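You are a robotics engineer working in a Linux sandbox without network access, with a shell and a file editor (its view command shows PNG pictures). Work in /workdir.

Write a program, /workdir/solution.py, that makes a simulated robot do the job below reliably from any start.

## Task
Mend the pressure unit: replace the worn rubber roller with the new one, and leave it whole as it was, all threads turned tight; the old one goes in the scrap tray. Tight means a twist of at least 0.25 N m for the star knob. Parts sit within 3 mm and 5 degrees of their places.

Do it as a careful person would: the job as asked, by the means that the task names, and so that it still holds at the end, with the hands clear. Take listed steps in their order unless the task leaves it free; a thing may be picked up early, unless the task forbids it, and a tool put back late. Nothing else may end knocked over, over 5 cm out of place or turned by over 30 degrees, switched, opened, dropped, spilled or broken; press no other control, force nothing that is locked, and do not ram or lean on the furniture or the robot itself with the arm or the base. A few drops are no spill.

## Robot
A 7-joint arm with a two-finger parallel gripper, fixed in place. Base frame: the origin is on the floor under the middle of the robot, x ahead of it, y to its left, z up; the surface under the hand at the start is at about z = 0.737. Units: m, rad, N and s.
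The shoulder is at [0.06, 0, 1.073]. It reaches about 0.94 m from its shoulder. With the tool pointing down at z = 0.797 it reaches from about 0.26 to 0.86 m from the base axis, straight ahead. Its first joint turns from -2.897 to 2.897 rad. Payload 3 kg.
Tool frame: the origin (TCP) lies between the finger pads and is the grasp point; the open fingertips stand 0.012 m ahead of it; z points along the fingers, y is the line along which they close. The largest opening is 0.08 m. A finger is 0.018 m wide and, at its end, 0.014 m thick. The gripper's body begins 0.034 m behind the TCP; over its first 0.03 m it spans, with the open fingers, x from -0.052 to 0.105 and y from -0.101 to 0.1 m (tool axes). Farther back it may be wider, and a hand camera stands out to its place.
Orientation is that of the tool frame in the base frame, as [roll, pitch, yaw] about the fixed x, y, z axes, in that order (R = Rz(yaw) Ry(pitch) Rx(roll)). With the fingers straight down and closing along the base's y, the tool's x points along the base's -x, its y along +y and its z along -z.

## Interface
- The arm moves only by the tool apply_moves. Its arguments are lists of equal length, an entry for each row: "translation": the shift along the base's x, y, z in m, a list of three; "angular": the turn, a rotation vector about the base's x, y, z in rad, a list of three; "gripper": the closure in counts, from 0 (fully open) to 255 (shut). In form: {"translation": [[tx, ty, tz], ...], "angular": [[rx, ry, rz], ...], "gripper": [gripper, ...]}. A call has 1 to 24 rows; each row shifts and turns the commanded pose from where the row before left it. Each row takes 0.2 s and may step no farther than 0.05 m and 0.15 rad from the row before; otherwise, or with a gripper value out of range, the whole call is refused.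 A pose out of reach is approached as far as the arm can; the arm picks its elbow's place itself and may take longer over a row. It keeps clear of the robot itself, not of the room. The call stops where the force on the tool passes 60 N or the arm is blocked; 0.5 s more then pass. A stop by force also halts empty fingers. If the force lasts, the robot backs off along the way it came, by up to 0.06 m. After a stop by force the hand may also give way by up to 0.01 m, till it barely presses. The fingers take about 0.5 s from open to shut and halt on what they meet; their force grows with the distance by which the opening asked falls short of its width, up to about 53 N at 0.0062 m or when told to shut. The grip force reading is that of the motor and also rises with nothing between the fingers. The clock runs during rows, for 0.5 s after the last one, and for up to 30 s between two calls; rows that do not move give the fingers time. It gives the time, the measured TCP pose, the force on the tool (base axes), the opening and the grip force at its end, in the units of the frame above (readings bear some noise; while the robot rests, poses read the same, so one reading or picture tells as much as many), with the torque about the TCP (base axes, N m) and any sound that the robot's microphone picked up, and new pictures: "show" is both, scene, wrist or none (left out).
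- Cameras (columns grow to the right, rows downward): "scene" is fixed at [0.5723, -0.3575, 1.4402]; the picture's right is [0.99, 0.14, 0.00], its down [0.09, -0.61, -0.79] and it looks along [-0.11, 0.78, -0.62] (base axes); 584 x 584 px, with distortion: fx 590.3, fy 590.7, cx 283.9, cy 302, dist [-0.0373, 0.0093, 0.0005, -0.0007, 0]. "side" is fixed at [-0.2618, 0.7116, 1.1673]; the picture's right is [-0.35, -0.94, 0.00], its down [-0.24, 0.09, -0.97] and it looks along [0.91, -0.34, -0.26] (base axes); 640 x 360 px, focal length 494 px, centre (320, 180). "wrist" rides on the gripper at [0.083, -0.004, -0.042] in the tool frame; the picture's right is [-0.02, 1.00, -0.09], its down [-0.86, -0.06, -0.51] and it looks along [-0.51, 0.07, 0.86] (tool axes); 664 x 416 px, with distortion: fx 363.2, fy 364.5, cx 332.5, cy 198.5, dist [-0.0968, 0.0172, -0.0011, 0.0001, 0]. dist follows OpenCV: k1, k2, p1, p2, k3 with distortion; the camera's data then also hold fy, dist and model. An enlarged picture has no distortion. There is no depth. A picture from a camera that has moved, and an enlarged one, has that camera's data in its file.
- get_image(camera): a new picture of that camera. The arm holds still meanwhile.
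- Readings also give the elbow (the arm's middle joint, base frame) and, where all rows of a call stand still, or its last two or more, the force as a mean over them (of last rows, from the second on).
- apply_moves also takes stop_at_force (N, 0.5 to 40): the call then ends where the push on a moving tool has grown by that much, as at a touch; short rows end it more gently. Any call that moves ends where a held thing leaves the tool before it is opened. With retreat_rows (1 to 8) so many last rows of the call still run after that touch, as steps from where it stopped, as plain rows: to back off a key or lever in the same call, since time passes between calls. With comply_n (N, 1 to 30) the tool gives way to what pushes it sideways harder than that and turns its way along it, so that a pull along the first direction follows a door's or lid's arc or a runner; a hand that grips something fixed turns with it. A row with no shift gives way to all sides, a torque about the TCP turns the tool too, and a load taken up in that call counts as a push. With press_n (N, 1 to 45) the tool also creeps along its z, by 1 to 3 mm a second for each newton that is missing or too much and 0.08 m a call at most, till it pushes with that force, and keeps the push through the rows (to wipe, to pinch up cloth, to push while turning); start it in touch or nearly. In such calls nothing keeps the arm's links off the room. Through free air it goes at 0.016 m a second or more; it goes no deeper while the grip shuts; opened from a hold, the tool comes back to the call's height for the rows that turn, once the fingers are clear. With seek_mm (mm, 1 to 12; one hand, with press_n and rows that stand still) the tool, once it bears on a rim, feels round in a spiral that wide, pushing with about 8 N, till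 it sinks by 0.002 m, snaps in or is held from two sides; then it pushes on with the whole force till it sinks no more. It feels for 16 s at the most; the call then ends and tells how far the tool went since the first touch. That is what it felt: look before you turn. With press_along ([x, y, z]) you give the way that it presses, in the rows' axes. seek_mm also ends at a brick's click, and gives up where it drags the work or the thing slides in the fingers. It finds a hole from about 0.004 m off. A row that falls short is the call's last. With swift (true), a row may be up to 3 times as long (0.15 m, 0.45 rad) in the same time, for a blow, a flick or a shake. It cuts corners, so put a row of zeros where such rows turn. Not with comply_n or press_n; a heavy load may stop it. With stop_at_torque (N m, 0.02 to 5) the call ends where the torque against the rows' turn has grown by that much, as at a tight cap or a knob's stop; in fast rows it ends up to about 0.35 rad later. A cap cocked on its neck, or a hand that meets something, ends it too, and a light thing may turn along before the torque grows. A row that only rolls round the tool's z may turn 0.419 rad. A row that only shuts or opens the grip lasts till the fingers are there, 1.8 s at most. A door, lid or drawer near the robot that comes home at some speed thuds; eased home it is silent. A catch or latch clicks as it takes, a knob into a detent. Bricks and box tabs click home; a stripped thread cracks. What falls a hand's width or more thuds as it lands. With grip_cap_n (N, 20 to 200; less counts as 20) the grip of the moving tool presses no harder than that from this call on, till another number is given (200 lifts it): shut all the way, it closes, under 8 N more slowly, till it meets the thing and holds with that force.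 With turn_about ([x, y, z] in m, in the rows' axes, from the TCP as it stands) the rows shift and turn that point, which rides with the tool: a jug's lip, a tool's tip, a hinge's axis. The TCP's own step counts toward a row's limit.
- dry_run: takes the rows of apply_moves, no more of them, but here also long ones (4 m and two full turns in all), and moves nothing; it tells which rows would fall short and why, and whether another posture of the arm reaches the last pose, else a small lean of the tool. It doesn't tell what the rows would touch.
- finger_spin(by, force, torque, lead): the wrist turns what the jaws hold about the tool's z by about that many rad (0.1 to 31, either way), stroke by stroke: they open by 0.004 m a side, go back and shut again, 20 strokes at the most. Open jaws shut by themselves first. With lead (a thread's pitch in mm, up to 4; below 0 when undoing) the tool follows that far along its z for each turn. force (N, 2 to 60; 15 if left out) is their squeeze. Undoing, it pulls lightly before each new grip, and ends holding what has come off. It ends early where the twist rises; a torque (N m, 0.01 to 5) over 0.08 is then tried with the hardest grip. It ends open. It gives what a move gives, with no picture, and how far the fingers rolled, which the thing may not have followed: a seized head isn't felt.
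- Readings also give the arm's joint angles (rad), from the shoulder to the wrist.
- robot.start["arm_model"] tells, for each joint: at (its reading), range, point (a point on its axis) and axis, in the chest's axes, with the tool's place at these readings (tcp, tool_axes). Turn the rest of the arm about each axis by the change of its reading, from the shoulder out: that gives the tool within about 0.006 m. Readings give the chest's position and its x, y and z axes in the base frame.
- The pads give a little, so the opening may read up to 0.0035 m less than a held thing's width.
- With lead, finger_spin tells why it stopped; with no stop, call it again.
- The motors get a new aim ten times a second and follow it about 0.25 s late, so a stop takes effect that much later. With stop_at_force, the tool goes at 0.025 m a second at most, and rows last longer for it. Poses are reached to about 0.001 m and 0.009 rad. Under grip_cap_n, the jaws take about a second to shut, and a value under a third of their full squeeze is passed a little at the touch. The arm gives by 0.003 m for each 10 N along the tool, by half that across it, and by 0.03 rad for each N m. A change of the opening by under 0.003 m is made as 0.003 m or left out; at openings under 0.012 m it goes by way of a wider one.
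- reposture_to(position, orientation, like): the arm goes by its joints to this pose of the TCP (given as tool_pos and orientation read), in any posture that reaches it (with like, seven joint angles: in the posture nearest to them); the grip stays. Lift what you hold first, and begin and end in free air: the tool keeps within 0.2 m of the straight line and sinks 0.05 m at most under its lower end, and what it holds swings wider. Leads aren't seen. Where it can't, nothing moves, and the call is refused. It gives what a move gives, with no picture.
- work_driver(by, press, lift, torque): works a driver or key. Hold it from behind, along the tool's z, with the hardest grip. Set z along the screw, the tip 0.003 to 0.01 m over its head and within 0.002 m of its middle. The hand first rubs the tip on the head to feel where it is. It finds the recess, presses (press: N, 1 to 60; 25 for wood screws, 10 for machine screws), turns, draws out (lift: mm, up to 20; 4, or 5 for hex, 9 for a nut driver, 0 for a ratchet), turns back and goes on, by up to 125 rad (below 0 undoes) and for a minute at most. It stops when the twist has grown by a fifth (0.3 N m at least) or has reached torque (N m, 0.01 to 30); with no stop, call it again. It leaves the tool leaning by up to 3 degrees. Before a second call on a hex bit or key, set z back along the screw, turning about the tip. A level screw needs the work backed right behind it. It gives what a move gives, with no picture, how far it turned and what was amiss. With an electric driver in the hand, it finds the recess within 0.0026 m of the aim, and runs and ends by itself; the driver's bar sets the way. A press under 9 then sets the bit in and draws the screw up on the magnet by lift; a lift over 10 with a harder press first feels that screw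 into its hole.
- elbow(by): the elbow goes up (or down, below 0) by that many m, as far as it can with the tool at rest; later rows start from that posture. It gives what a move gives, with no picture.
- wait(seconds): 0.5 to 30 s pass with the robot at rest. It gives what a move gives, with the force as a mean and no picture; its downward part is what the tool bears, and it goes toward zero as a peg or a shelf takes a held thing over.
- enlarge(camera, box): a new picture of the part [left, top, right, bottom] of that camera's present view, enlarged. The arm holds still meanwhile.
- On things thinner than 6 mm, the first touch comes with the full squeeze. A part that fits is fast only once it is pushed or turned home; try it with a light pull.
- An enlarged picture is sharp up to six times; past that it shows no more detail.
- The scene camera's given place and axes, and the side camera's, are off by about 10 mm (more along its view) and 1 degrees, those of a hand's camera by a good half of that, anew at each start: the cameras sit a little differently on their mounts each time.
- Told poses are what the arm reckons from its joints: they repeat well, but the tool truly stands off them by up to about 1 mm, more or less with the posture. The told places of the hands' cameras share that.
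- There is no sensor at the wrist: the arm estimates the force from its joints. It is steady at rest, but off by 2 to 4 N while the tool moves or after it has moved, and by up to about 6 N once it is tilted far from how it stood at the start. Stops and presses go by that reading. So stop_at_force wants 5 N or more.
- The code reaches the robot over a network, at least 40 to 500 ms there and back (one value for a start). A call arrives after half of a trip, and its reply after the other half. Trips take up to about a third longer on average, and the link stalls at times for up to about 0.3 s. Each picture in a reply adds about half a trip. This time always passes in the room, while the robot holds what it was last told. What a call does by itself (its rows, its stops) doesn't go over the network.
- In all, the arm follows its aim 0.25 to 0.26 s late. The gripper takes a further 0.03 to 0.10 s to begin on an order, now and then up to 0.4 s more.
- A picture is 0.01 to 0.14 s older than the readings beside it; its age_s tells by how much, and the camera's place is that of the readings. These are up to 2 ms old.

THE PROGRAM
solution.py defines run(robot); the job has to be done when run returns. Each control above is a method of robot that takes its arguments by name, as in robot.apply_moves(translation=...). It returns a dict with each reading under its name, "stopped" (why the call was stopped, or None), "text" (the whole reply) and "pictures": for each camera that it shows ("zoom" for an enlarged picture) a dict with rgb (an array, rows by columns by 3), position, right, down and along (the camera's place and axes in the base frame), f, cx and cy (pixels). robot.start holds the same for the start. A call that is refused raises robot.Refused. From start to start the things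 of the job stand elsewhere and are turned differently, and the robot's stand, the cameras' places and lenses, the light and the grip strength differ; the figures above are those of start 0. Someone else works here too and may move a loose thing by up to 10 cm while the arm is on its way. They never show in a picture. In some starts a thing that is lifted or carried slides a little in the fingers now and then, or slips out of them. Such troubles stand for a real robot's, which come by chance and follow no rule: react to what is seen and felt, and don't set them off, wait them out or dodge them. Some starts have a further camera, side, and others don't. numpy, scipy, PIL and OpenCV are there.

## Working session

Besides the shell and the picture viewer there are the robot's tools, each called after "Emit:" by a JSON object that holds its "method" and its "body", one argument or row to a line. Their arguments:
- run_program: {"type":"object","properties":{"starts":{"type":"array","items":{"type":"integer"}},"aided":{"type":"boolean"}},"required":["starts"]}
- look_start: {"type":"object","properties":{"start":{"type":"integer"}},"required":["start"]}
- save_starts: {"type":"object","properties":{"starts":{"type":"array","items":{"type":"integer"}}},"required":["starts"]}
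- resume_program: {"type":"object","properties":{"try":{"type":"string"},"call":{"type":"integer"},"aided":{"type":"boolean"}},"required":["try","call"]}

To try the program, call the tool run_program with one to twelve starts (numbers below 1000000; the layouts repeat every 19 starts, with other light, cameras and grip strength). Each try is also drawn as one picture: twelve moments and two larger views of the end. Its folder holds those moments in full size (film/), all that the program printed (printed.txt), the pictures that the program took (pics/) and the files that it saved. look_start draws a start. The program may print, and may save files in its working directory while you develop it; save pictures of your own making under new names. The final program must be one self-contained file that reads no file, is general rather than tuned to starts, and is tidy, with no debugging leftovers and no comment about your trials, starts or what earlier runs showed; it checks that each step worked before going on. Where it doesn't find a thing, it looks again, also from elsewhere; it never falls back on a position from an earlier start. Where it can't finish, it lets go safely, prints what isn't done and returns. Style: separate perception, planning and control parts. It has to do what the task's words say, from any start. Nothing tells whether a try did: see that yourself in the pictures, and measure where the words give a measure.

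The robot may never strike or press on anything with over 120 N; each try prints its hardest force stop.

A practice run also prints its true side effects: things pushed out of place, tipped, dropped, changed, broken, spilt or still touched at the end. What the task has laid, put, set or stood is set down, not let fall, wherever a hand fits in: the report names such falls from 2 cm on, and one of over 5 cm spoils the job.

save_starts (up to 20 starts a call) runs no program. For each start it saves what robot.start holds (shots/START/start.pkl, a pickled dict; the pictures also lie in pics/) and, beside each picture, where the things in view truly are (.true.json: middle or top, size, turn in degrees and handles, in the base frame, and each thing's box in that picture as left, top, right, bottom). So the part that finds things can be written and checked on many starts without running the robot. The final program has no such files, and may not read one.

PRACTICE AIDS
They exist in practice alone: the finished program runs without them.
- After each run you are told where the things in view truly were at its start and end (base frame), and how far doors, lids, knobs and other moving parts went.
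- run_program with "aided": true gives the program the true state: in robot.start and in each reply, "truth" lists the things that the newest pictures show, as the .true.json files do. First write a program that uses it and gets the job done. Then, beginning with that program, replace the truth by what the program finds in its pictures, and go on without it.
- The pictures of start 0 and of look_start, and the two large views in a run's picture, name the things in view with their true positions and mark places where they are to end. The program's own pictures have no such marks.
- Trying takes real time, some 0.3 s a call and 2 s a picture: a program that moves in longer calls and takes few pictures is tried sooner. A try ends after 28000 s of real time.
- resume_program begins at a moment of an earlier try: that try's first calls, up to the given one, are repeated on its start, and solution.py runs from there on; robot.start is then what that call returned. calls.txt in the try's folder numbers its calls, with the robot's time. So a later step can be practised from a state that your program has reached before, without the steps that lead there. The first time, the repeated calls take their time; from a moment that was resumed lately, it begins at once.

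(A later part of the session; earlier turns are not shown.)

```bash
cd /workdir && cat src/f_plan.py src/g_arm.py
```

```text
# ====================================================================== planning

FINGERTIP = 0.012       # how far the fingers reach beyond the TCP
PLAY = 0.012            # how much wider than a part the fingers open
WIDE_OPEN = 0.08


def tool_pose(point, yaw, pitch=0.0):
    """The tool pointing down with its x along `yaw`, then leaned about the line of its fingers."""
    return Pose(np.array(point, float), np.c_[level(yaw), level(yaw - np.pi / 2), -Z] @ spin(pitch * Y))


@lru_cache(maxsize=None)
def finger_shape(opening_mm):
    inner = opening_mm / 2
    finger = block((-10, 10), (inner, inner + 15), (-10, 12)) + block((-11, 11), (inner, inner + 27), (-34, -8))
    return finger + finger.placed(R=spin(np.pi * Z))


class Hand:
    """The hand's shape and what it holds: `load` is the held part as a body in the tool frame."""

    def __init__(self, camera):
        self.camera = camera
        x, y, _ = camera.p / MM
        self.palm = (block((-24, 24), (-102, 102), (-65, -34)) + block((-33, 33), (-106, 106), (-110, -65))
                     + block((-53, -20), (-22, 22), (-92, -46)) + block((-60, 60), (-90, 90), (-220, -110))
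                     + block((x - 20, x + 25), (y - 21, y + 21), (-80, -32)) + block((30, x), (-12, 12), (-110, -62)))
        self.holds = self.load = None

    def take(self, name, body, tool):
        """Note a part as held. Closing, the fingers centre it and square it up between them."""
        pose = tool.inverse() @ body.pose
        axis = normalised(pose.R[:, 2] * [1, 0, 1])
        side = Y * np.sign(pose.R[1, 1]) if PARTS[name].long else normalised(np.cross(axis, pose.R[:, 0]))
        self.holds, self.load = name, body.at(Pose(pose.p * [1, 0, 1], np.c_[np.cross(side, axis), side, axis]))

    def bodies(self, pose, opening):
        bodies = [Body(self.palm, pose), Body(finger_shape(round(opening / MM)), pose)]
        return bodies + [self.load.at(pose @ self.load.pose)] if self.load else bodies


class Reach:
    """Which tool poses the arm can take."""

    def __init__(self, start):
        model = start["arm_model"]
        joints = np.array(model["point"])
        self.shoulder = np.array(start["chest position"]) + joints[1]
        self.span = norm(joints[3] - joints[1]) + norm(joints[5] - joints[3]) - 0.012
        to_tool, axis = np.array(model["tcp"]) - joints[5], np.array(model["axis"][6])
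        self.hand_length, self.hand_offset = to_tool @ axis, norm(np.cross(to_tool, axis))
        self.least_twist, self.most_twist = model["range"][6] + np.array([0.5, -0.5])
        self.middle_twist = (self.least_twist + self.most_twist) / 2

    def bearing(self, point):
        return heading(point - self.shoulder)

    def twist(self, pose):
        """About the angle of the last joint; it is zero with the tool's x toward the shoulder."""
        return self.middle_twist + wrap(self.bearing(pose.p) + np.pi - pose.yaw - self.middle_twist)

    def yaw_for(self, point, twist):
        return self.bearing(point) + np.pi - twist

    def spare(self, pose):
        """How much farther the arm could stretch."""
        x, y, z = pose.inward(self.shoulder)
        return self.span - np.hypot(np.hypot(x, y) - self.hand_offset, z + self.hand_length)

    def allows(self, pose):
        return (self.spare(pose) >= 0 and norm((pose.p - self.shoulder)[:2]) > 0.28
                and self.least_twist <= self.twist(pose) <= self.most_twist)

    def leaned(self, pose):
        """The pose, leaned outward just enough to come within reach."""
        axis = level(self.bearing(pose.p) - np.pi / 2)
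        leans = (pose.turned(angle * axis) for angle in np.arange(0, 0.7, 0.02))
        return next((lean for lean in leans if self.spare(lean) >= 0), pose)


class Planner:
    """Chooses grasps, places, viewpoints and routes."""

    def __init__(self, world, hand, reach):
        self.world, self.hand, self.reach = world, hand, reach

    def room(self, body, obstacles, enough):
        return min([enough] + [body.gap(obstacle, enough) for obstacle in obstacles])

    def opening(self, name):
        return PARTS[name].width * self.world.mm + PLAY

    def strain(self, pose, name):
        """How awkward this pose is for taking or leaving a part; infinite where the hand doesn't fit."""
        if not self.reach.allows(pose):
            return np.inf
        palm, fingers = self.hand.bodies(pose, self.opening(name))[:2]
        rooms = np.array([self.room(body, self.world.besides(name), 0.012) for body in (palm, fingers)])
        if rooms.min() < 1.5 * MM or palm.foot < self.world.table + 4 * MM:
            return np.inf
        lean = np.arccos(min(1.0, -pose.R[2, 2]))
        return np.sum(1 - rooms / 0.012) + 10 * lean + 0.03 * abs(self.reach.twist(pose) + 0.4)

    def easiest(self, poses, name):
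        strains = [self.strain(pose, name) for pose in poses]
        if min(strains) == np.inf:
            raise Trouble(f"the hand has no room at the {name}")
        return poses[int(np.argmin(strains))]

    def grasp(self, name, body):
        part = PARTS[name]
        point = body.pose.outward(max(part.grip * self.world.mm, FINGERTIP + 2.5 * MM) * Z)
        yaws = body.pose.yaw + np.array([0, np.pi]) if part.long else self.world.unit.pose.yaw + np.arange(24) * np.pi / 12
        return self.easiest([tool_pose(point, yaw, pitch) for pitch in (0, -0.15, 0.15, -0.3, 0.3) for yaw in yaws], name)

    def holding(self, pose):
        """The tool pose that has the held part at this pose; a round part may be turned about its axis."""
        turns = [0] if PARTS[self.hand.holds].long else np.arange(24) * np.pi / 12
        poses = [pose.turned(turn * Z) @ self.hand.load.pose.inverse() for turn in turns]
        return self.easiest([self.reach.leaned(tool) for tool in poses], self.hand.holds)

    def parking(self, held):
        """The nearest free place on the table where the held part can be left and taken up again."""
        unit, name = self.world.unit, self.hand.holds
        spots = unit.pose.outward([(x, y, 0) for x in np.arange(-0.5, 0.5, 0.02) for y in np.arange(-0.3, 0.3, 0.02)])
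        spots = spots[self.world.is_table(spots)]
        yaw = unit.pose.yaw + np.pi * round(wrap(held.pose.yaw - unit.pose.yaw) / np.pi)
        for margin in (0.08, 0.05, 0.03):
            half = np.ptp(held.shape.corners, axis=0) / 2 + margin
            patch = [(x, y, 0) for x in np.linspace(-half[0], half[0], 25) for y in np.linspace(-half[1], half[1], 15)]
            for spot in sorted(spots, key=lambda spot: norm(spot - held.pose.p)):
                parked = held.at(Pose(spot, spin(yaw * Z)))
                tools = [parked.pose.turned(turn * Z) @ self.hand.load.pose.inverse()
                         for turn in ([0] if PARTS[name].long else np.arange(8) * np.pi / 4)]
                if (self.reach.spare(tool_pose(spot, 0)) > 0.02
                        and self.room(parked, self.world.besides(), 0.045) >= 0.045
                        and self.world.is_table(parked.pose.outward(patch)).all()
                        and min(self.strain(tool_pose(tool.p, tool.yaw), name) for tool in tools) < 0.07):
                    return parked.pose
        raise Trouble(f"there is no free place for the {name}")

    def scrap_place(self):
        """A place on the tray's floor; toward the robot if the middle is hard to reach."""
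        tray = self.world.things[TRAY]
        leeway = (np.ptp(tray.shape.corners, axis=0)[:2] / 2 - 0.04).clip(0)
        short = max(0.0, 0.01 - self.reach.spare(tool_pose(tray.pose.p + 0.035 * Z, 0)))
        inward = normalised(tray.pose.inward(self.reach.shoulder)[:2])
        return tray.pose @ Pose(at_height(np.clip(short * inward, -leeway, leeway), TRAY_WALL * MM), np.eye(3))

    def raised_clear(self, pose, opening, margin=0.02):
        """The pose, lifted till hand and load are clear of all things."""
        obstacles = self.world.besides()
        while any(body.foot < self.world.table + 0.04 or self.room(body, obstacles, margin) < margin
                  for body in self.hand.bodies(pose, opening)):
            pose = pose.shifted(5 * MM * Z)
        return pose

    def viewpoint(self, target, distance, twist=0.0, pitch=0.0):
        """A tool pose from which the wrist camera looks at the target."""
        tool = tool_pose(target, self.reach.yaw_for(target, twist), pitch)
        tool = tool.shifted(-tool.R @ self.hand.camera.outward(distance * (Z - 0.1 * Y)))
        return self.within_reach(self.raised_clear(tool, WIDE_OPEN, 0.04))

    def within_reach(self, tool):
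        outward = level(self.reach.bearing(tool.p))
        while norm((tool.p - self.reach.shoulder)[:2]) < 0.3:
            tool = tool.shifted(0.01 * outward)
        while self.reach.spare(tool) < 0.01:
            tool = tool.shifted(0.01 * normalised(self.reach.shoulder - tool.p))
        return tool

    def close_viewpoint(self, tool, opening, target, obstacles, lens):
        """A pose near the tool's from which the camera (as in the view `lens`) sees most of the target."""
        points = target.skin[::len(target.skin) // 150 + 1]

        def merit(pose):
            camera = pose @ self.hand.camera
            seen = lens.frames(lens.project(points, camera), margin=15)
            for body in self.hand.bodies(pose, opening)[1:] + obstacles:
                seen &= ~body.hides(points, camera.p)
            return seen.mean() - 2.5 * norm(pose.p - tool.p)

        shifts = product((0, -0.04, 0.04, 0.08), (0, -0.07, 0.07), (0.04, 0.08, 0.13))
        poses = [tool.shifted(spin(tool.yaw * Z) @ shift) for shift in shifts]
        return max((self.raised_clear(self.within_reach(pose), opening) for pose in poses), key=merit)

    def route(self, start, goal, opening):
        """Waypoints up, across and down to the goal. A load travels no higher than it has to."""
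        turn = wrap(self.reach.bearing(goal.p) - self.reach.bearing(start.p)) + self.reach.twist(start) - self.reach.twist(goal)
        leans = [spin_of(pose.R @ tool_pose(pose.p, pose.yaw).R.T) for pose in (start, goal)]
        steps = []
        for t in np.linspace(0, 1, 2 + int(max(norm((goal.p - start.p)[:2]) / 0.03, abs(turn) / 0.14))):
            step = tool_pose(start.p + t * (goal.p - start.p), start.yaw + t * turn).turned(leans[0] + t * (leans[1] - leans[0]))
            height = min(start.p[2], goal.p[2]) if self.hand.load else max(start.p[2], goal.p[2])
            steps.append(self.raised_clear(step.lifted_to(height), opening))
        heights = [step.p[2] for step in steps]
        return [step.lifted_to(max(heights[max(k - 1, 0):k + 2])) for k, step in enumerate(steps)] + [goal]


# ====================================================================== control

class Arm:
    """Moves the arm and keeps its latest readings; `aim` is the pose that it was last sent to."""

    def __init__(self, robot):
        self.robot = robot
        self.note(robot.start)
        self.aim, self.opening = self.pose, WIDE_OPEN

    def note(self, reply):
        self.reply = reply
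        self.pose = Pose(np.array(reply["tool_pos"]), Rotation.from_euler("xyz", reply["orientation"]).as_matrix())
        self.width, self.wrist = reply["gripper_width"], reply["joint angles"][6]
        self.torque = reply["wrist_torque"][2]

    def move(self, *poses, stride=0.04, swing=0.145, rest=0, **options):
        """Go through these poses, then stand for `rest` rows; tells whether the arm was stopped."""
        rows = []
        for before, after in zip((self.aim, *poses), poses):
            shift, turn = after.p - before.p, spin_of(after.R @ before.R.T)
            count = int(np.ceil(max(norm(shift) / stride, norm(turn) / swing) - 1e-6))
            rows += [np.r_[shift, turn] / max(count, 1)] * count
            self.aim = after
        rows = np.array(rows + [np.zeros(6)] * (rest if rows else max(rest, 1)))
        for batch in np.array_split(rows, -(-len(rows) // 24)):
            closure = int(np.clip(round(255 * (1 - self.opening / WIDE_OPEN)), 0, 255))
            self.note(self.robot.apply_moves(translation=batch[:, :3].tolist(), angular=batch[:, 3:].tolist(),
                                             gripper=[closure] * len(batch), **options))
            if self.reply["stopped"]:
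                break
        if self.reply["stopped"] or "press_n" in options or norm(self.pose.p - self.aim.p) > 0.008:
            self.aim = self.pose
        return bool(self.reply["stopped"])

    def settle(self, goal, tolerance=0.3 * MM, lever=0.03):
        """Creep up to the goal till points within `lever` of the tool are that close to their places."""
        if norm(goal.p - self.aim.p) > 1.5 * MM or norm(spin_of(goal.R @ self.aim.R.T)) > 0.015:
            self.move(goal)
        for _ in range(6):
            shift, turn = goal.p - self.pose.p, spin_of(goal.R @ self.pose.R.T)
            if max(norm(shift * [1, 1, 0.4]), lever * norm(turn * [0.4, 0.4, 1])) < tolerance:
                break
            self.move(self.aim.shifted(0.6 * shift).turned(0.6 * turn))
        self.aim = self.pose

    def rise(self, by, **options):
        return self.move(self.aim.shifted(by * Z), **options)

    def turn(self, angle, rise=0.0, swing=0.4, **options):
        """Roll about the vertical, counter-clockwise from above, rising as it goes."""
        count = int(np.ceil(abs(angle) / swing))
        axis = -self.aim.R[:, 2] if swing > 0.15 else Z
        steps = [self.aim.turned(t * angle * axis).shifted(t * rise * Z) for t in np.arange(1, count + 1) / count]
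        return self.move(*steps, swing=swing, **options)

    def wiggle(self, angle, **options):
        """Stir the tool round a tiny circle, rocking it about the vertical."""
        phases = np.arange(1, 13) * np.pi / 3
        steps = [self.aim.shifted(0.7 * MM * level(phase)).turned(angle * np.sin(phase / 2) * Z) for phase in phases]
        return self.move(*steps, self.aim, **options)

    def grip(self, opening):
        self.opening = opening
        self.move(rest=2)

    def picture(self):
        self.move(rest=1, show="wrist")
        return self.reply["pictures"]["wrist"]
```

```bash
cd /workdir && cat src/h_job.py; cat dev/tap.py dev/mk.sh dev/res.py dev/d.py dev/sv.py dev/ed.py
```

```text
# ====================================================================== the job

STROKE = 4.2                        # one turn of the wrist, well inside its range
LEAD = 1.25 * MM / (2 * np.pi)      # a knob's rise for each radian
BRACE = 4 * MM                      # the arm's give under the push that keeps the unit from turning


class Job:
    def __init__(self, robot):
        self.robot, self.arm, self.world, self.reach = robot, Arm(robot), World(), Reach(robot.start)
        self.view = View(robot.start["pictures"]["wrist"])
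        self.mount, self.table_tone = ORIGIN, None
        self.hand = Hand(self.arm.pose.inverse() @ self.view.pose)
        self.plan = Planner(self.world, self.hand, self.reach)

    # ---- getting about and looking

    @property
    def jaws(self):
        return self.arm.width if self.hand.load else max(self.arm.width, self.arm.opening)

    def travel(self, goal):
        stopped = self.arm.move(*self.plan.route(self.arm.aim, goal, self.jaws), stride=0.03 if self.hand.load else 0.045)
        self.check_hold()
        if stopped:
            raise Trouble("the arm was stopped on its way")

    def look(self, viewpoint=None):
        if viewpoint:
            self.travel(viewpoint)
        picture = self.arm.picture()
        self.view = View(picture, self.mount, self.hand.bodies(self.arm.pose, self.arm.width)[1:], self.table_tone)
        return self.view

    def unit_guesses(self):
        """Where to look for the unit: where the fixed cameras see it, then all round the robot."""
        bearings = self.reach.bearing(self.arm.pose.p) + np.array(sorted(np.arange(-1.5, 1.6, 0.1), key=abs))
        ring = np.array([at_height(self.reach.shoulder + 0.62 * level(bearing), self.world.table) for bearing in bearings])
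        for camera in ("scene", "side"):
            if camera in self.robot.start["pictures"]:
                view = View(self.robot.start["pictures"][camera])
                ahead = ring[np.argmin(np.linalg.norm(view.project(ring) - view.centre, axis=1))]
                unit = self.world.spot_unit(view, ahead, 0.6)
                if unit:
                    yield unit.pose.p
        yield from ring[np.round((bearings - bearings[0]) / 0.1) % 5 == 0]

    def survey(self):
        """Find the unit, calibrate the wrist camera on it and map what stands around it."""
        world = self.world
        for guess in self.unit_guesses():
            unit = world.spot_unit(self.look(self.plan.viewpoint(guess + 0.05 * Z, 0.42)), guess, 0.25)
            if unit:
                break
        else:
            raise Trouble("the unit is nowhere to be seen")
        world.things[UNIT], self.table_tone = unit, self.view.middle_tone
        views, sightings = [self.view], [unit]
        for twist, pitch in ((1.3, -0.3), (0, 0.15), (0, -0.45), (-1.5, -0.3), (-2.9, -0.2)):
            view = self.look(self.plan.viewpoint(unit.middle, 0.25, twist, pitch))
            found = search(view, unit, "any", 0.04, 0, ways=ANY_WAY)
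            if found and found[0][0] > world.SURE:
                views, sightings = views + [view], sightings + [found[0][1]]
        if len(views) < 4:
            raise Trouble("the unit could not be measured")
        self.mount, world.things[UNIT] = calibrate(views, sightings, unit)
        self.hand.camera = self.arm.pose.inverse() @ self.view.told @ self.mount
        world.table = world.unit.foot
        world.read_build(views)
        for along in (-0.22, 0.22):
            views.append(self.look(self.plan.viewpoint(world.unit.pose.outward([along, -0.08, 0]), 0.44)))
        overviews = [views[0], *views[-2:]]
        world.seek_leaflet(overviews, self.reach.bearing(world.unit.pose.p))
        for view in overviews:
            world.note_bare(view)
        for name in (NEW, TRAY):
            if not any(world.seek(name, view, world.unit.pose.p, 0.5) for view in reversed(overviews)):
                self.find(name)

    def find(self, name):
        """Look for a thing that isn't where it was: first from here, then from above and from all sides."""
        world = self.world
        last = at_height(world.things.get(name, world.unit).pose.p, world.table)
        around = [world.unit.pose.R @ shift for shift in (0.22 * X, -0.22 * X, -0.2 * Y, 0.15 * Y, 0.45 * X, -0.45 * X)]
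        stations = [(last, 0.33, twist) for twist in (0, -1.5, 1.4, -2.9)] + [(last + shift, 0.36, 0) for shift in around]
        found = name not in world.lost and world.seek(name, self.view, last, 0.13)
        while stations and not found:
            target, distance, twist = stations.pop(0)
            view = self.look(self.plan.viewpoint(target, distance, twist))
            found = world.seek(name, view, target, 0.3)
            if not found and name in world.lost and world.height_on_pin(name, view) is not None:
                world.set_fitted(world.fitted | {name})
                found = True
        if not found:
            raise Trouble(f"the {name} is nowhere to be seen")
        world.lost.discard(name)

    def sight(self, name, working_pose, seat=None):
        """Look closely at a thing, or one seat of the unit, from near where the hand is to work on it."""
        for _ in range(3):
            before = self.world.things[name]
            target = self.world.seated(seat) if seat else before
            view = self.look(self.plan.close_viewpoint(working_pose(), self.jaws, target, self.world.besides(name), self.view))
            if not self.world.follow(name, view):
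                print(f"The {name} isn't where it was; looking for it.")
                self.find(name)
            elif norm(self.world.things[name].pose.p - before.pose.p) < 0.015:
                return
        raise Trouble(f"the {name} could not be seen clearly")

    # ---- taking and leaving parts

    def has_grip(self, name):
        return -4 * MM < self.arm.width - PARTS[name].width * self.world.mm < 2.5 * MM

    def check_hold(self):
        name = self.hand.holds
        if name and not self.has_grip(name):
            self.world.things[name] = self.let_go().resting_on(self.world.table)
            self.world.lost.add(name)
            raise Trouble(f"the {name} slipped out of the fingers")

    @property
    def held(self):
        return self.hand.load.at(self.arm.pose @ self.hand.load.pose)

    def let_go(self):
        body = self.held
        self.arm.grip(self.plan.opening(self.hand.holds))
        self.hand.holds = self.hand.load = None
        return body

    def check_load(self):
        """See in the latest picture how the held part sits in the fingers."""
        seen = see_load(self.view, self.held, self.arm.pose)
        self.hand.load = seen.at(self.arm.pose.inverse() @ seen.pose)

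    def close_on(self, name, grasp, top):
        arm = self.arm
        arm.opening = self.plan.opening(name)
        self.travel(grasp.lifted_to(max(top + FINGERTIP, grasp.p[2]) + 6 * MM))
        if arm.move(grasp, stride=5 * MM, stop_at_force=10) and norm(arm.pose.p - grasp.p) > 1.5 * MM:
            raise Trouble(f"the fingers met something at the {name}")
        arm.settle(grasp, 0.5 * MM, 0.1 if PARTS[name].long else 0.03)
        arm.grip(0)
        if not self.has_grip(name):
            raise Trouble(f"the fingers missed the {name}")

    def pick(self, name):
        """Take a part from the table or off the unit, unless it is in the hand already."""
        world, arm = self.world, self.arm
        if self.hand.holds == name:
            return
        if name in world.lost:
            self.find(name)
        fitted = name in world.fitted
        if fitted and name in KNOBS:
            body = self.unscrew(name)
        else:
            self.sight(UNIT if fitted else name, lambda: self.plan.grasp(name, world.body(name)))
            body = world.body(name)
            self.close_on(name, self.plan.grasp(name, body), body.top)
        self.hand.take(name, body, arm.pose)
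        world.set_fitted(world.fitted - {name})
        world.things.pop(name, None)
        if fitted:
            self.draw_off(name)

    def draw_off(self, name):
        clear = self.world.table + PARTS[name].entry * self.world.mm + 4 * MM
        for force in (10, 12, 16, 20):
            self.arm.rise(clear + 2 * MM - self.held.foot, stride=5 * MM, stop_at_force=force)
            self.check_hold()
            if self.held.foot > clear:
                return
            self.arm.wiggle(0.004 if PARTS[name].long else 0.15)
        self.let_go()
        self.world.set_fitted(self.world.fitted | {name})
        raise Trouble(f"the {name} sticks on the unit")

    def put_down(self, pose):
        """Lower the held part till it is felt to stand at this pose, and only then let go."""
        name, tool = self.hand.holds, self.plan.holding(pose)
        self.look(self.plan.raised_clear(tool, self.jaws))
        self.check_load()
        above = self.held.foot - pose.p[2]
        self.arm.rise(-above - 6 * MM, stride=5 * MM, stop_at_force=7)
        self.check_hold()
        if self.held.foot > pose.p[2] + 2 * MM:
            self.arm.rise(pose.p[2] - self.held.foot - 5 * MM, stride=3 * MM, stop_at_force=10)
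        if abs(self.held.foot - pose.p[2]) > 5 * MM:
            raise Trouble(f"the {name} found no footing")
        body = self.let_go()
        self.world.things[name] = body.at(Pose(at_height(body.pose.p, pose.p[2]), spin(body.pose.yaw * Z)))
        self.arm.rise(0.04, stride=0.02)

    # ---- pins and threads

    def lower_onto_pin(self, name, home):
        """Bring the held part over its pin and ease it down; gives how far above `home` it ends."""
        arm, part = self.arm, PARTS[name]
        over = home.shifted(((part.entry - part.seat) * self.world.mm + 3 * MM) * Z)
        self.travel(over.shifted(5 * MM * Z))
        arm.settle(over, lever=0.1 if part.long else 0.03)
        left = np.inf
        for _ in range(4):
            arm.rise(home.p[2] - arm.pose.p[2] - 4 * MM, stride=4 * MM, stop_at_force=10)
            self.check_hold()
            before, left = left, arm.pose.p[2] - home.p[2]
            if left < 1.5 * MM or left > before - 0.5 * MM or name in KNOBS:
                break
            arm.wiggle(0.004 if part.long else 0.15, press_n=10)
        return left

    def fit_part(self, name):
        world = self.world
        self.sight(UNIT, lambda: self.plan.holding(world.seated(name).pose))
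        self.check_load()
        if self.lower_onto_pin(name, self.plan.holding(world.seated(name).pose)) > 1.5 * MM:
            self.draw_off(name)
            raise Trouble(f"the {name} didn't go home")
        self.let_go()
        world.set_fitted(world.fitted | {name})
        self.arm.rise(0.04, stride=0.02)

    def stroke_start(self, point, direction):
        """The tool over a knob, wound up for a stroke counter-clockwise (1) or clockwise (-1)."""
        return tool_pose(point, self.reach.yaw_for(point, self.reach.middle_twist + direction * STROKE / 2))

    def grip_knob(self, name, direction):
        """Look at a knob on its stud and close the fingers on it; gives its height above its seat."""
        world, grip = self.world, PARTS[name].grip * self.world.mm * Z
        self.sight(UNIT, lambda: self.stroke_start(world.seated(name).pose.p + grip, 0.37), seat=name)
        height = world.height_on_pin(name, self.view)
        if height is None:
            raise Trouble(f"the {name} can't be seen on its stud")
        seated = world.seated(name)
        self.close_on(name, self.stroke_start(seated.pose.p + grip + height * Z, direction), seated.top + height)
        return height

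    def regrip(self, name, point, direction):
        arm, start = self.arm, self.stroke_start(point, direction)
        arm.grip(self.plan.opening(name))
        arm.turn(self.reach.twist(arm.aim) - self.reach.twist(start))
        arm.settle(start, 0.7 * MM)
        arm.grip(0)
        if not self.has_grip(name):
            raise Trouble(f"the fingers missed the {name}")

    def unscrew(self, name):
        """Turn a knob till a light pull lifts it; gives it as it then is, in the fingers."""
        arm, world = self.arm, self.world
        height = self.grip_knob(name, 1)
        seated, grip = world.seated(name), arm.pose.p - height * Z
        arm.rise(-BRACE)
        arm.turn(0.6, swing=0.1)
        arm.rise(BRACE)
        for _ in range(16):
            stroke = self.reach.twist(arm.aim) - self.reach.middle_twist + STROKE / 2
            if arm.turn(stroke, stroke * LEAD, stop_at_torque=0.5):
                raise Trouble(f"the {name} doesn't turn freely")
            height, before = min(height + stroke * LEAD, THREAD * world.mm), arm.pose.p
            if height > THREAD * world.mm - 2.5 * MM:
                arm.rise(4 * MM, stride=MM, stop_at_force=6)
                if arm.pose.p[2] > before[2] + 3 * MM:
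                    return seated.at(seated.pose.shifted(at_height(arm.pose.p - grip, height + arm.pose.p[2] - before[2])))
            self.regrip(name, grip + height * Z, 1)
        raise Trouble(f"the {name} doesn't come off")

    def start_thread(self, name):
        """Set the held knob on its stud and turn it under a light push till it has dropped to the thread."""
        arm, world = self.arm, self.world
        self.sight(UNIT, lambda: self.stroke_start(world.seated(name).pose.p + 0.025 * Z, 0.37), seat=name)
        self.check_load()
        upright = self.stroke_start(world.seated(name).pose.p, -1)
        home = upright.shifted(-upright.R @ self.hand.load.pose.p)
        self.lower_onto_pin(name, home)
        arm.turn(-STROKE / 2, swing=0.14, press_n=6, stop_at_torque=0.5)
        if arm.pose.p[2] - home.p[2] > THREAD * world.mm + 1.5 * MM:
            arm.wiggle(0, press_n=8)
            arm.turn(-STROKE / 3, swing=0.14, press_n=8, stop_at_torque=0.5)
        self.check_hold()
        if arm.pose.p[2] - home.p[2] > THREAD * world.mm + 1.5 * MM:
            self.draw_off(name)
            raise Trouble(f"the {name} didn't go onto its stud")
        self.let_go()
        world.set_fitted(world.fitted | {name})
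        arm.rise(0.04, stride=0.02)

    def tighten(self, name):
        arm = self.arm
        height = self.grip_knob(name, -1)
        grip = arm.pose.p - height * Z
        for _ in range(24):
            stroke = self.reach.middle_twist + STROKE / 2 - self.reach.twist(arm.aim)
            if stroke < 0.3:
                self.regrip(name, grip + max(height, 0) * Z, -1)
                continue
            free_run, wrist = (height - 0.8 * MM) / LEAD, arm.wrist
            if free_run > 0.5:
                stroke = min(stroke, free_run)
                stopped = arm.turn(-stroke, -stroke * LEAD, stop_at_torque=0.35)
            else:
                stopped = arm.turn(-stroke, -min(stroke * LEAD, max(height, 0)), swing=0.06, stop_at_torque=0.3)
            height -= (arm.wrist - wrist) * LEAD
            if stopped:
                print("stop at", height, arm.torque)
                if height < 1.5 * MM:
                    arm.grip(self.plan.opening(name))
                    arm.grip(0)
                    base = arm.torque
                    for _ in range(20):
                        arm.turn(-0.03, swing=0.03)
                        if abs(arm.torque - base) > 0.45:
                            break
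                    arm.grip(self.plan.opening(name))
                    arm.rise(0.04, stride=0.02)
                    return
        raise Trouble(f"the {name} doesn't come tight")

    # ---- the steps

    def set_aside(self, name):
        self.pick(name)
        self.put_down(self.plan.parking(self.held))

    def scrap(self, name):
        self.pick(name)
        self.sight(TRAY, lambda: self.plan.holding(self.plan.scrap_place()))
        self.put_down(self.plan.scrap_place())

    def refit(self, name):
        if name not in self.world.fitted:
            self.pick(name)
            if np.pi - self.hand.load.tilt > 0.1:
                self.set_aside(name)
                self.pick(name)
            self.start_thread(name) if name in KNOBS else self.fit_part(name)
        if name in KNOBS:
            self.tighten(name)
        self.sight(UNIT, lambda: self.arm.pose)
        height = self.world.height_on_pin(name, self.view)
        print(name, "height", height)

    def recover(self):
        if not self.hand.holds:
            self.arm.grip(max(self.arm.opening, min(self.arm.width + PLAY, WIDE_OPEN)))
        self.arm.move(self.plan.raised_clear(self.arm.pose, self.jaws), stride=5 * MM, stop_at_force=20)

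    def persist(self, step, name):
        for _ in range(4):
            try:
                return step(name)
            except Trouble as trouble:
                print(f"Trying again: {trouble}.")
                self.recover()
        raise Trouble(f"the {name} defied all tries")


def run(robot):
    job = Job(robot)
    job.survey()
    for name in (*KNOBS, GUARD, BRIDGE, COLLAR):
        job.persist(job.set_aside, name)
    job.persist(job.scrap, WORN)
    for name in (NEW, COLLAR, BRIDGE, GUARD, *KNOBS):
        job.persist(job.refit, name)


# ---- development wrapper
import pickle as _pk, time as _tm, traceback as _tb
np.set_printoptions(precision=1,suppress=True,linewidth=200)
_LOG=[]; _S={'n':0,'pic':0,'truth':{}}
def dlog(*a): _LOG.append(' '.join(map(str,a)))
class Tap:
    def __init__(s,r): s.r=r; s.start=r.start
    def __getattr__(s,name):
        def call(**kw):
            r=getattr(s.r,name)(**kw); _S['n']+=1
            if 'tool_pos' in r:
                o={k:v for k,v in kw.items() if k not in('translation','angular','gripper')}
                snd=[x for x in r['text'].split('\n') if 'sound' in x or 'heard' in x]
                dlog(f"  #{_S['n']} t{r['clock']:.0f} n{len(kw.get('gripper',[]))} d{np.sum(kw.get('translation',[[0]]),0)*1000} a{np.degrees(np.sum(kw.get('angular',[[0]]),0))} g{kw.get('gripper',[0])[0]} {o or ''} -> p{np.array(r['tool_pos'])*1000} y{np.degrees(r['orientation'][2]):.1f} F{np.array(r['ft_force'])} T{r['wrist_torque'][2]} w{r['gripper_width']*1000:.1f} q{r['joint angles'][6]:.2f}",(r['stopped'] or '')[:90],snd or '')
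            if r.get('truth') is not None: _S['truth']=r['truth']
            return r
        return call
def _pack(b): return None if b is None else (b.pose.p,b.pose.R,b.scale,np.ptp(b.shape.corners,axis=0))
def _state(j):
    w=j.world
    return dict(table=w.table,axle=w.axle,fitted=w.fitted,things={k:_pack(b) for k,b in w.things.items()},holds=j.hand.holds,load=_pack(j.hand.load),
                mount=(j.mount.p,j.mount.R),tool=(j.arm.pose.p,j.arm.pose.R),width=j.arm.width,opening=j.arm.opening,truth=_S['truth'],n=_S['n'])
_picture=Arm.picture
def _pic(arm):
    p=_picture(arm); st=_state(_S['job']); st['pic']={**p,'rgb':cv2.imencode('.png',p['rgb'])[1]}
    _pk.dump(st,open(f"v{_S['pic']:03d}.pkl",'wb')); dlog(f"  v{_S['pic']}"); _S['pic']+=1
    return p
Arm.picture=_pic
_init=Job.__init__
def _ini(j,r): _init(j,r); _S['job']=j
Job.__init__=_ini
def _spy(cls,name,show):
    f=getattr(cls,name) if cls else globals()[name]
    def g(*a,**k):
        r=f(*a,**k); dlog('  *',name,show(r,*a)); return r
    if cls: setattr(cls,name,g)
    else: globals()[name]=g
def _b(b): return 'None' if b is None else f"{b.pose.p*1000} y{np.degrees(b.pose.yaw):.2f} t{np.degrees(b.tilt):.1f} s{b.scale:.3f}"
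_spy(None,'search',lambda r,*a:[(round(q,2),_b(b)) for q,b in r[:1]]+[round(q,2) for q,b in r[1:]])
_spy(None,'calibrate',lambda r,*a:f"{r[0].p*1000} {spin_of(r[0].R)*1000} {_b(r[1])} {[round(support(v,r[1]),2) for v in a[0]]}")
_spy(None,'find_tray',lambda r,*a:_b(r)+(str(np.ptp(r.shape.corners,axis=0)*1000) if r else ''))
_spy(World,'read_build',lambda r,w,v:f"{w.axle} {_b(w.unit)} {r and [round(x,2) for x in r.values()]}")
_spy(World,'convincing',lambda r,w,n,v,q,b:f"{n} {r} q{q:.2f} c{colour_share(v,b,PARTS[n].colour if n in PARTS else 'any',w.besides(n)):.2f} {_b(b)}")
_spy(World,'seek_leaflet',lambda r,w,*a:f"{np.array(r[:6])*100} {_b(w.things.get(LEAFLET))}")
_spy(World,'height_on_pin',lambda r,w,n,v:f"{n} {r and round(r*1000,2)}")
_spy(Job,'lower_onto_pin',lambda r,j,n,h:f"{n} left {r*1000:.1f} home {h.p*1000}")
_persist=Job.persist
def _per(j,step,name):
    dlog('==',step.__name__,name,'call',_S['n'],'t',round(j.arm.reply['clock'])); _pk.dump(_state(j),open(f"state{_S['n']}.pkl",'wb')); return _persist(j,step,name)
Job.persist=_per
_run=run
def run(robot):
    t=_tm.process_time()
    try: _run(Tap(robot))
    except Exception: print(_tb.format_exc()[-1500:])
    finally:
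        open('log.txt','w').write('\n'.join(_LOG)+'\n'); print('cpu',round(_tm.process_time()-t),'calls',_S['n'],'pics',_S['pic'])
_print=print
def print(*a): _print(*a); dlog(*a)
#!/bin/bash
cd /workdir; cat src/*.py > solution.py; for f in "$@"; do cat dev/$f.py >> solution.py; done; python -m py_compile solution.py
import sys
run,n=sys.argv[1:3]
open('/workdir/dev/resume.py','w').write(f'''
_RUN='/workdir/runs/{run}/'; _N={n}; _SURVEY='/workdir/runs/{sys.argv[3] if len(sys.argv)>3 else run}/'
'''+'''
_line=[l for l in open(_RUN+'log.txt') if l.startswith('==') and f'call {_N} ' in l][0]
def _survey(j):
    st=_pk.load(open(_RUN+f'state{_N}.pkl','rb')); w=j.world; w.table,w.axle,w.fitted=st['table'],st['axle'],st['fitted']; _S['n']=_N
    for n,b in st['things'].items():
        sh=PARTS[n].shape if n in PARTS else unit_shape(w.axle,w.fitted) if n==UNIT else leaflet_shape() if n==LEAFLET else tray_shape(*(b[3][:2]/MM))
        w.things[n]=Body(sh,Pose(b[0],b[1]),b[2])
    j.mount=Pose(*st['mount']); j.arm.opening=st['opening']; _S['pic']=8
    for k in(7,6,0):
        s=_pk.load(open(_SURVEY+f'v{k:03d}.pkl','rb')); v=View({**s['pic'],'rgb':cv2.imdecode(s['pic']['rgb'],1)},j.mount); w.note_bare(v)
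    j.table_tone=v.middle_tone; j.hand.camera=Pose(*s['tool']).inverse()@v.pose
Job.survey=_survey
_per2=Job.persist
def _skip(j,step,*a):
    if step.__name__=='_survey': return step()
    if _S.get('go') or _line.startswith(f"== {step.__name__} {' '.join(a)}"): _S['go']=1; return _per2(j,step,*a)
Job.persist=_skip
_tapinit=Tap.__init__
def _ti(s,r):
    _tapinit(s,r); s0=_pk.load(open('/workdir/shots/0/start.pkl','rb'))
    s.start={**s0,**r.start,'pictures':r.get_image(camera='wrist')['pictures']}
Tap.__init__=_ti
''')
import glob,pickle,sys,time,json
sys.path.insert(0,'/workdir/dev')
exec(compile(''.join(open(f).read() for f in sorted(glob.glob('/workdir/src/*.py'))),'/workdir/build.py','exec'))
open('/workdir/build.py','w').write(''.join(open(f).read() for f in sorted(glob.glob('/workdir/src/*.py'))))
from PIL import Image
from tr import truth
np.set_printoptions(precision=2,suppress=True,linewidth=200)
def draw(v,bodies,k=1,text=''):
    im=cv2.resize(v.rgb,None,fx=k,fy=k,interpolation=cv2.INTER_CUBIC if k>=1 else cv2.INTER_AREA)
    for b in bodies:
        P,px,n=v.outline(b,[o for o in bodies if o is not b])
        for p in px:
            q=np.round((p+0.5)*k-0.5).astype(int); cv2.circle(im,tuple(q.tolist()),int(k>=1),(255,0,255),-1)
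    cv2.putText(im,text,(3,12),0,0.45,(0,255,255),1)
    return im
def grid(ims,cols,out='/workdir/view/a.png'):
    h=max(i.shape[0] for i in ims); w=max(i.shape[1] for i in ims)
    W=np.zeros((h*((len(ims)+cols-1)//cols),w*cols,3),np.uint8)
    for j,i in enumerate(ims): W[h*(j//cols):h*(j//cols)+i.shape[0],w*(j%cols):w*(j%cols)+i.shape[1]]=i
    Image.fromarray(W).save(out)
def start(i): return pickle.load(open(f'/workdir/shots/{i}/start.pkl','rb'))
def load(run,k):
    st=pickle.load(open(glob.glob(f'/workdir/runs/{run}/v{k:03d}.pkl')[0],'rb'))
    w=World(); w.table,w.axle,w.fitted=st['table'],st['axle'],st['fitted']
    def B(n,b):
        sh=PARTS[n].shape if n in PARTS else unit_shape(w.axle,w.fitted) if n==UNIT else leaflet_shape() if n==LEAFLET else tray_shape(*(b[3][:2]/MM))
        return Body(sh,Pose(b[0],b[1]),b[2])
    w.things={n:B(n,b) for n,b in st['things'].items()}
    pic={**st['pic'],'rgb':cv2.imdecode(st['pic']['rgb'],1)}; tool=Pose(*st['tool'])
    v=View(pic,Pose(*st['mount']),[Body(finger_shape(round(st['width']/MM)),tool)])
    v.tool,v.world,v.st=tool,w,st; v.holds=st['holds']; v.load=v.held=None
    if st['load']: v.load=B(st['holds'],st['load']); v.held=v.load.at(tool@v.load.pose)
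    return v
from d import *
# sv.py run cols scale ks...
ims=[]
for k in sys.argv[4:]:
    run,k=k.split(':') if ':' in k else (sys.argv[1],k)
    raw=k.endswith('r'); v=load(run,int(k.rstrip('r')))
    ims.append(draw(v,[] if raw else list(v.world.things.values())+([v.held] if v.held else []),float(sys.argv[3]),f'{run} v{k}'))
grid(ims,int(sys.argv[2]))
def sub(f,a,b):
    f='/workdir/'+f; s=open(f).read(); assert s.count(a)==1,(f,s.count(a),a[:60]); open(f,'w').write(s.replace(a,b))
def between(f,a,b,new):
    f='/workdir/'+f; s=open(f).read(); assert s.count(a)==1,(f,s.count(a),a); i=s.index(a); j=s.index(b,i+1) if b else len(s); open(f,'w').write(s[:i]+new+s[j:])
```

```bash
cd /workdir && ls runs; ls runs/012_start1 | head -50; cut -c1-230 runs/012_start1/log.txt | tail -60; cat dev/tr.py; cat shots/1/pics/000_scene.true.json | head -c 3500
```

```text
002_start0
003_start0
004_start0
005_start0
006_start0
007_start0
008_start0
009_start0
010_start1
010_start10
010_start2
010_start5
010_start7
010_start9
011_start1
012_start1
calls.txt
film
film.png
log.txt
pics
printed.txt
solution.py
state236.pkl
state251.pkl
state272.pkl
v008.pkl
v009.pkl
v010.pkl
v011.pkl
v012.pkl
v013.pkl
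v014.pkl
v015.pkl
v016.pkl
v017.pkl
v018.pkl
v019.pkl
v020.pkl
v021.pkl
v022.pkl
v023.pkl
v024.pkl
v025.pkl
v026.pkl
v027.pkl
v028.pkl
v029.pkl
v030.pkl
v031.pkl
v032.pkl
  * search [(0.79, '[692.8 221.4 751.4] y85.06 t90.0 s0.950'), 0.74, 0.68, 0.64, 0.58]
  * convincing collar True q0.79 c1.00 [692.8 221.4 751.4] y85.06 t90.0 s0.950
  #308 t596 n5 d[-73.   18.8   0. ] a[ 0.  0. 15.] g0  -> p[706.9 221.2 792.3] y-132.9 F[-0.5 -0.2  1.6] T0.03 w79.7 q-0.56  
  #309 t597 n1 d[0. 0. 0.] a[0. 0. 0.] g0 {'show': 'wrist'} -> p[707.5 220.1 791.1] y-133.0 F[-0.6  0.1  1.7] T0.0 w79.7 q-0.56  
  v29
  * convincing collar False q0.06 c0.00 [693.3 219.7 751.4] y84.83 t90.0 s0.950
The collar isn't where it was; looking for it.
  * search [(0.31, '[699.3 297.7 738.1] y85.06 t0.0 s0.950'), 0.23, 0.23, 0.22, 0.21]
  * search [(0.66, '[695.9 231.5 751.4] y-117.56 t90.0 s0.950'), 0.63, 0.44, 0.42, 0.41]
  * convincing collar True q0.66 c1.00 [695.9 231.5 751.4] y-117.56 t90.0 s0.950
  #310 t602 n3 d[-24.2  18.1   0. ] a[0. 0. 0.] g0  -> p[682.6 239.  790.9] y-133.0 F[-1.4 -0.2  2.1] T0.04 w79.7 q-0.53  
  #311 t603 n1 d[0. 0. 0.] a[0. 0. 0.] g0 {'show': 'wrist'} -> p[682.8 239.1 791.1] y-133.0 F[-1.4 -0.2  1.9] T0.03 w79.7 q-0.53  
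  v30
  * convincing collar False q0.14 c0.00 [694.4 234.2 751.4] y-117.80 t90.0 s0.950
The collar isn't where it was; looking for it.
  * search [(0.28, '[637.6 228.6 738.1] y-117.56 t0.0 s0.950'), 0.27, 0.26, 0.23, 0.21]
  * search [(0.68, '[631.7 234.8 751.4] y76.29 t90.0 s0.950'), 0.61, 0.59, 0.54, 0.38]
  * convincing collar True q0.68 c1.00 [631.7 234.8 751.4] y76.29 t90.0 s0.950
Trying again: the collar could not be seen clearly.
  #312 t608 n2 d[0. 0. 0.] a[0. 0. 0.] g0  -> p[682.8 239.1 791.2] y-133.0 F[-1.4 -0.1  1.9] T0.02 w79.7 q-0.53  
  #313 t608 n1 d[-0.2  0.9  4.8] a[ 0.1  0.2 -0.3] g0 {'stop_at_force': 20} -> p[682.4 239.8 795.8] y-133.0 F[-1.6  0.2  0.4] T-0.09 w79.7 q-0.52  
  #314 t610 n4 d[-37.   -7.7  -4.8] a[-0.1 -0.2  0.3] g0  -> p[646.  232.2 791.1] y-133.0 F[-1.   0.4  2.6] T-0.01 w79.7 q-0.52  
  #315 t611 n1 d[0. 0. 0.] a[0. 0. 0.] g0 {'show': 'wrist'} -> p[646.1 232.2 791.2] y-133.0 F[-0.8  0.5  2.6] T0.0 w79.7 q-0.52  
  v31
  * convincing collar False q0.15 c0.79 [631.7 236.9 751.4] y78.52 t90.0 s0.950
The collar isn't where it was; looking for it.
  * search [(0.3, '[734.5 212.  738.1] y76.33 t0.0 s0.950'), 0.24, 0.2, 0.19, 0.16]
  * search [(0.75, '[653.2 253.8 751.4] y42.18 t90.0 s0.950'), 0.67, 0.64, 0.64, 0.6]
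  * convincing collar True q0.75 c1.00 [653.2 253.8 751.4] y42.18 t90.0 s0.950
  #316 t616 n1 d[17.1 11.6  0. ] a[ 0.  0. -0.] g0  -> p[662.8 243.6 791.3] y-133.0 F[-1.3  0.3  1.1] T-0.03 w79.7 q-0.50  
  #317 t617 n1 d[0. 0. 0.] a[0. 0. 0.] g0 {'show': 'wrist'} -> p[662.7 243.4 791.3] y-133.0 F[-1.2  0.3  1.2] T-0.04 w79.7 q-0.51  
  v32
  * convincing collar True q0.66 c1.00 [653.7 251.8 751.4] y42.78 t90.0 s0.950
  #318 t618 n2 d[ 0.6 -1.9 -8.7] a[ 0.  0. -0.] g132  -> p[663.9 241.1 782.8] y-133.0 F[-0.9  0.7  1.6] T0.0 w38.9 q-0.51  
  #319 t620 n7 d[  0.    0.  -31.3] a[0. 0. 0.] g132 {'stop_at_force': 10} -> p[663.2 241.8 751. ] y-133.0 F[-1.4  1.2  2.9] T0.01 w38.9 q-0.51  
  #320 t621 n1 d[ 0.2 -0.4  0.3] a[-0.1 -0.1  0.2] g132  -> p[663.2 241.6 751.1] y-133.0 F[-1.5  1.1  2.8] T0.0 w38.9 q-0.51  
  #321 t622 n1 d[ 0.2 -0.3  0.2] a[-0.1 -0.1  0.2] g132  -> p[663.8 240.7 751.1] y-132.5 F[-1.6  0.8  2.6] T-0.05 w38.9 q-0.51  
  #322 t623 n1 d[-0.2  0.3  0.2] a[ 0.2  0.1 -0.1] g132  -> p[663.8 240.7 752.4] y-132.5 F[-1.5  1.1  1.7] T0.07 w38.9 q-0.51  
  #323 t624 n1 d[-0.2  0.3 -0.6] a[ 0.2  0.1 -0.1] g132  -> p[663.4 241.4 751.4] y-132.5 F[-2.1  0.6  2.2] T0.03 w38.9 q-0.52  
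  #324 t625 n2 d[0. 0. 0.] a[0. 0. 0.] g255  -> p[663.5 241.3 751.5] y-132.8 F[-2.1  0.7  2.3] T0.03 w0.0 q-0.52  
Trying again: the fingers missed the collar.
  #325 t626 n2 d[0. 0. 0.] a[0. 0. 0.] g217  -> p[663.5 241.3 751.5] y-132.8 F[-2.3  0.6  2.1] T0.02 w12.0 q-0.52  
  #326 t629 n11 d[ 0.1 -0.1 50.1] a[-0.  -0.  -0.3] g217 {'stop_at_force': 20} -> p[663.2 241.1 802.4] y-133.2 F[0.1 2.3 0.4] T-0.08 w12.0 q-0.52  
Traceback (most recent call last):
  File "solution.py", line 1481, in run
    try: _run(Tap(robot))
         ~~~~^^^^^^^^^^^^
  File "solution.py", line 1425, in run
    job.persist(job.refit, name)
    ~~~~~~~~~~~^^^^^^^^^^^^^^^^^
  File "solution.py", line 1504, in _skip
    if _S.get('go') or _line.startswith(f"== {step.__name__} {' '.join(a)}"): _S['go']=1; return _per2(j,step,*a)
                                                                                                 ~~~~~^^^^^^^^^^^
  File "solution.py", line 1476, in _per
    dlog('==',step.__name__,name,'call',_S['n'],'t',round(j.arm.reply['clock'])); _pk.dump(_state(j),open(f"state{_S['n']}.pkl",'wb')); return _persist(j,step,name)
                                                                                                                                               ~~~~~~~~^^^^^^^^^^^^^
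  File "solution.py", line 1415, in persist
    raise Trouble(f"the {name} defied all tries")
<run_path>.Trouble: the collar defied all tries

import json,glob,sys
def truth(i):
    T={}
    for f in sorted(glob.glob(f'/workdir/shots/{i}/pics/*.true.json')):
        for t in json.load(open(f))['things']:
            k=(t['name'],tuple(t.get('centre',t.get('top'))))
            T[k]=t
    return list(T.values())
if __name__=='__main__':
    for i in map(int,sys.argv[1:]):
        print('--',i)
        for t in sorted(truth(i),key=lambda t:t['name']):
            print('  ',t['name'],t.get('centre',t.get('top')),t['size'],t['yaw'],t.get('tilt'),t.get('foot_top_z'))
{"time_s": 0.0, "things": [{"name": "new roller", "centre": [0.297, 0.629, 0.755], "size": [0.052, 0.052, 0.036], "yaw": -35.0, "tilt": 0, "foot_top_z": [0.737, 0.773], "box": [297, 327, 323, 355]}, {"name": "steel roller", "centre": [0.114, 0.606, 0.78], "size": [0.034, 0.034, 0.05], "yaw": 2.0, "tilt": 0, "foot_top_z": [0.755, 0.805], "box": [253, 364, 271, 388]}, {"name": "steel roller", "centre": [0.16, 0.607, 0.78], "size": [0.034, 0.034, 0.05], "yaw": 2.0, "tilt": 0, "foot_top_z": [0.755, 0.805], "box": [270, 353, 286, 378]}, {"name": "bridge plate", "centre": [0.106, 0.606, 0.812], "size": [0.217, 0.034, 0.011], "yaw": 2.0, "tilt": 0, "foot_top_z": [0.806, 0.817], "box": [208, 380, 225, 391]}, {"name": "finger guard", "centre": [0.106, 0.606, 0.812], "size": [0.222, 0.045, 0.017], "yaw": 2.0, "tilt": 0, "foot_top_z": [0.803, 0.82], "box": [205, 327, 304, 393]}, {"name": "star knob", "centre": [0.013, 0.602, 0.834], "size": [0.036, 0.036, 0.028], "yaw": 2.0, "tilt": 0, "foot_top_z": [0.82, 0.848], "box": [210, 358, 233, 379]}, {"name": "star knob", "centre": [0.2, 0.609, 0.836], "size": [0.036, 0.036, 0.028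], "yaw": 90.0, "tilt": 0, "foot_top_z": [0.822, 0.849], "box": [279, 315, 297, 334]}, {"name": "worn rubber roller", "centre": [0.057, 0.604, 0.773], "size": [0.052, 0.052, 0.036], "yaw": 2.0, "tilt": 0, "foot_top_z": [0.755, 0.792], "box": [229, 376, 256, 406]}, {"name": "scrap", "top": [0.45, 0.608, 0.741], "size": [0.143, 0.111], "yaw": 11.0}]}
```

View /workdir/start0/pics/000_scene.png

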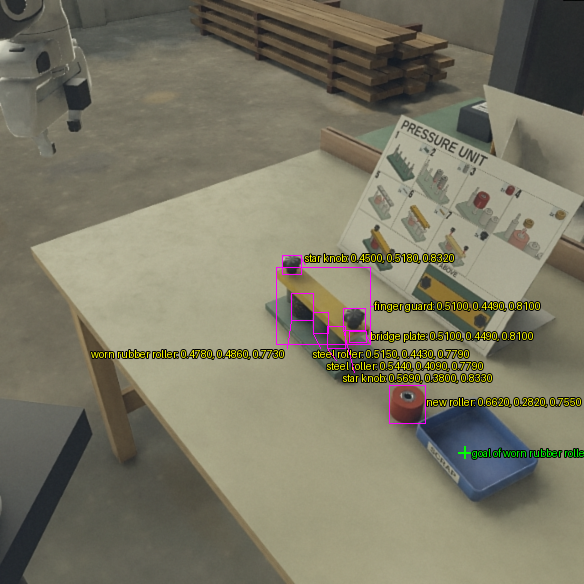

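```bash
cd /workdir && grep -n "==\|  v[0-9]" runs/012_start1/log.txt | head -40 | tr '\n' ' '; grep -n "==\|  v[0-9]" runs/011_start1/log.txt | tr '\n' ' '; cd dev && python sv.py 012_start1 3 0.66 9 10 11 12 13 14 15r 16r 17r
```

```text
1:== scrap worn roller call 236 t 433 4:  v8 14:  v9 17:  v10 22:== refit new roller call 251 t 461 25:  v11 34:  v12 50:  v13 55:== refit collar call 272 t 493 58:  v14 71:  v15 82:  v16 93:  v17 105:  v18 116:  v19 121:  v20 133:  v21 140:  v22 148:  v23 165:  v24 174:  v25 182:  v26 190:  v27 201:  v28 209:  v29 217:  v30 228:  v31 236:  v32 256:    if _S.get('go') or _line.startswith(f"== {step.__name__} {' '.join(a)}"): _S['go']=1; return _per2(j,step,*a) 259:    dlog('==',step.__name__,name,'call',_S['n'],'t',round(j.arm.reply['clock'])); _pk.dump(_state(j),open(f"state{_S['n']}.pkl",'wb')); return _persist(j,step,name) 4:  v0 8:  v1 12:  v2 16:  v3 20:  v4 24:  v5 30:  v6 33:  v7 42:== set_aside first star knob call 16 t 67 45:  v8 54:  v9 139:  v10 144:== set_aside second star knob call 106 t 220 147:  v11 228:  v12 233:== set_aside finger guard call 188 t 355 236:  v13 247:  v14 252:== set_aside bridge plate call 202 t 380 255:  v15 270:  v16 275:== set_aside collar call 220 t 408 278:  v17 291:  v18 296:== scrap worn roller call 236 t 433 299:  v19 309:  v20 315:  v21 319:  v22 325:  v23 329:  v24 335:  v25 341:  v26 347:  v27 351:  v28 357:  v29 361:  v30 367:  v31 373:  v32 379:  v33 383:  v34 389:  v35 393:  v36 399:  v37 405:  v38 411:  v39 415:  v40 421:  v41 425:  v42 431:  v43 443:    dlog('==',step.__name__,name,'call',_S['n'],'t',round(j.arm.reply['clock'])); _pk.dump(_state(j),open(f"state{_S['n']}.pkl",'wb')); return _persist(j,step,name) 
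```

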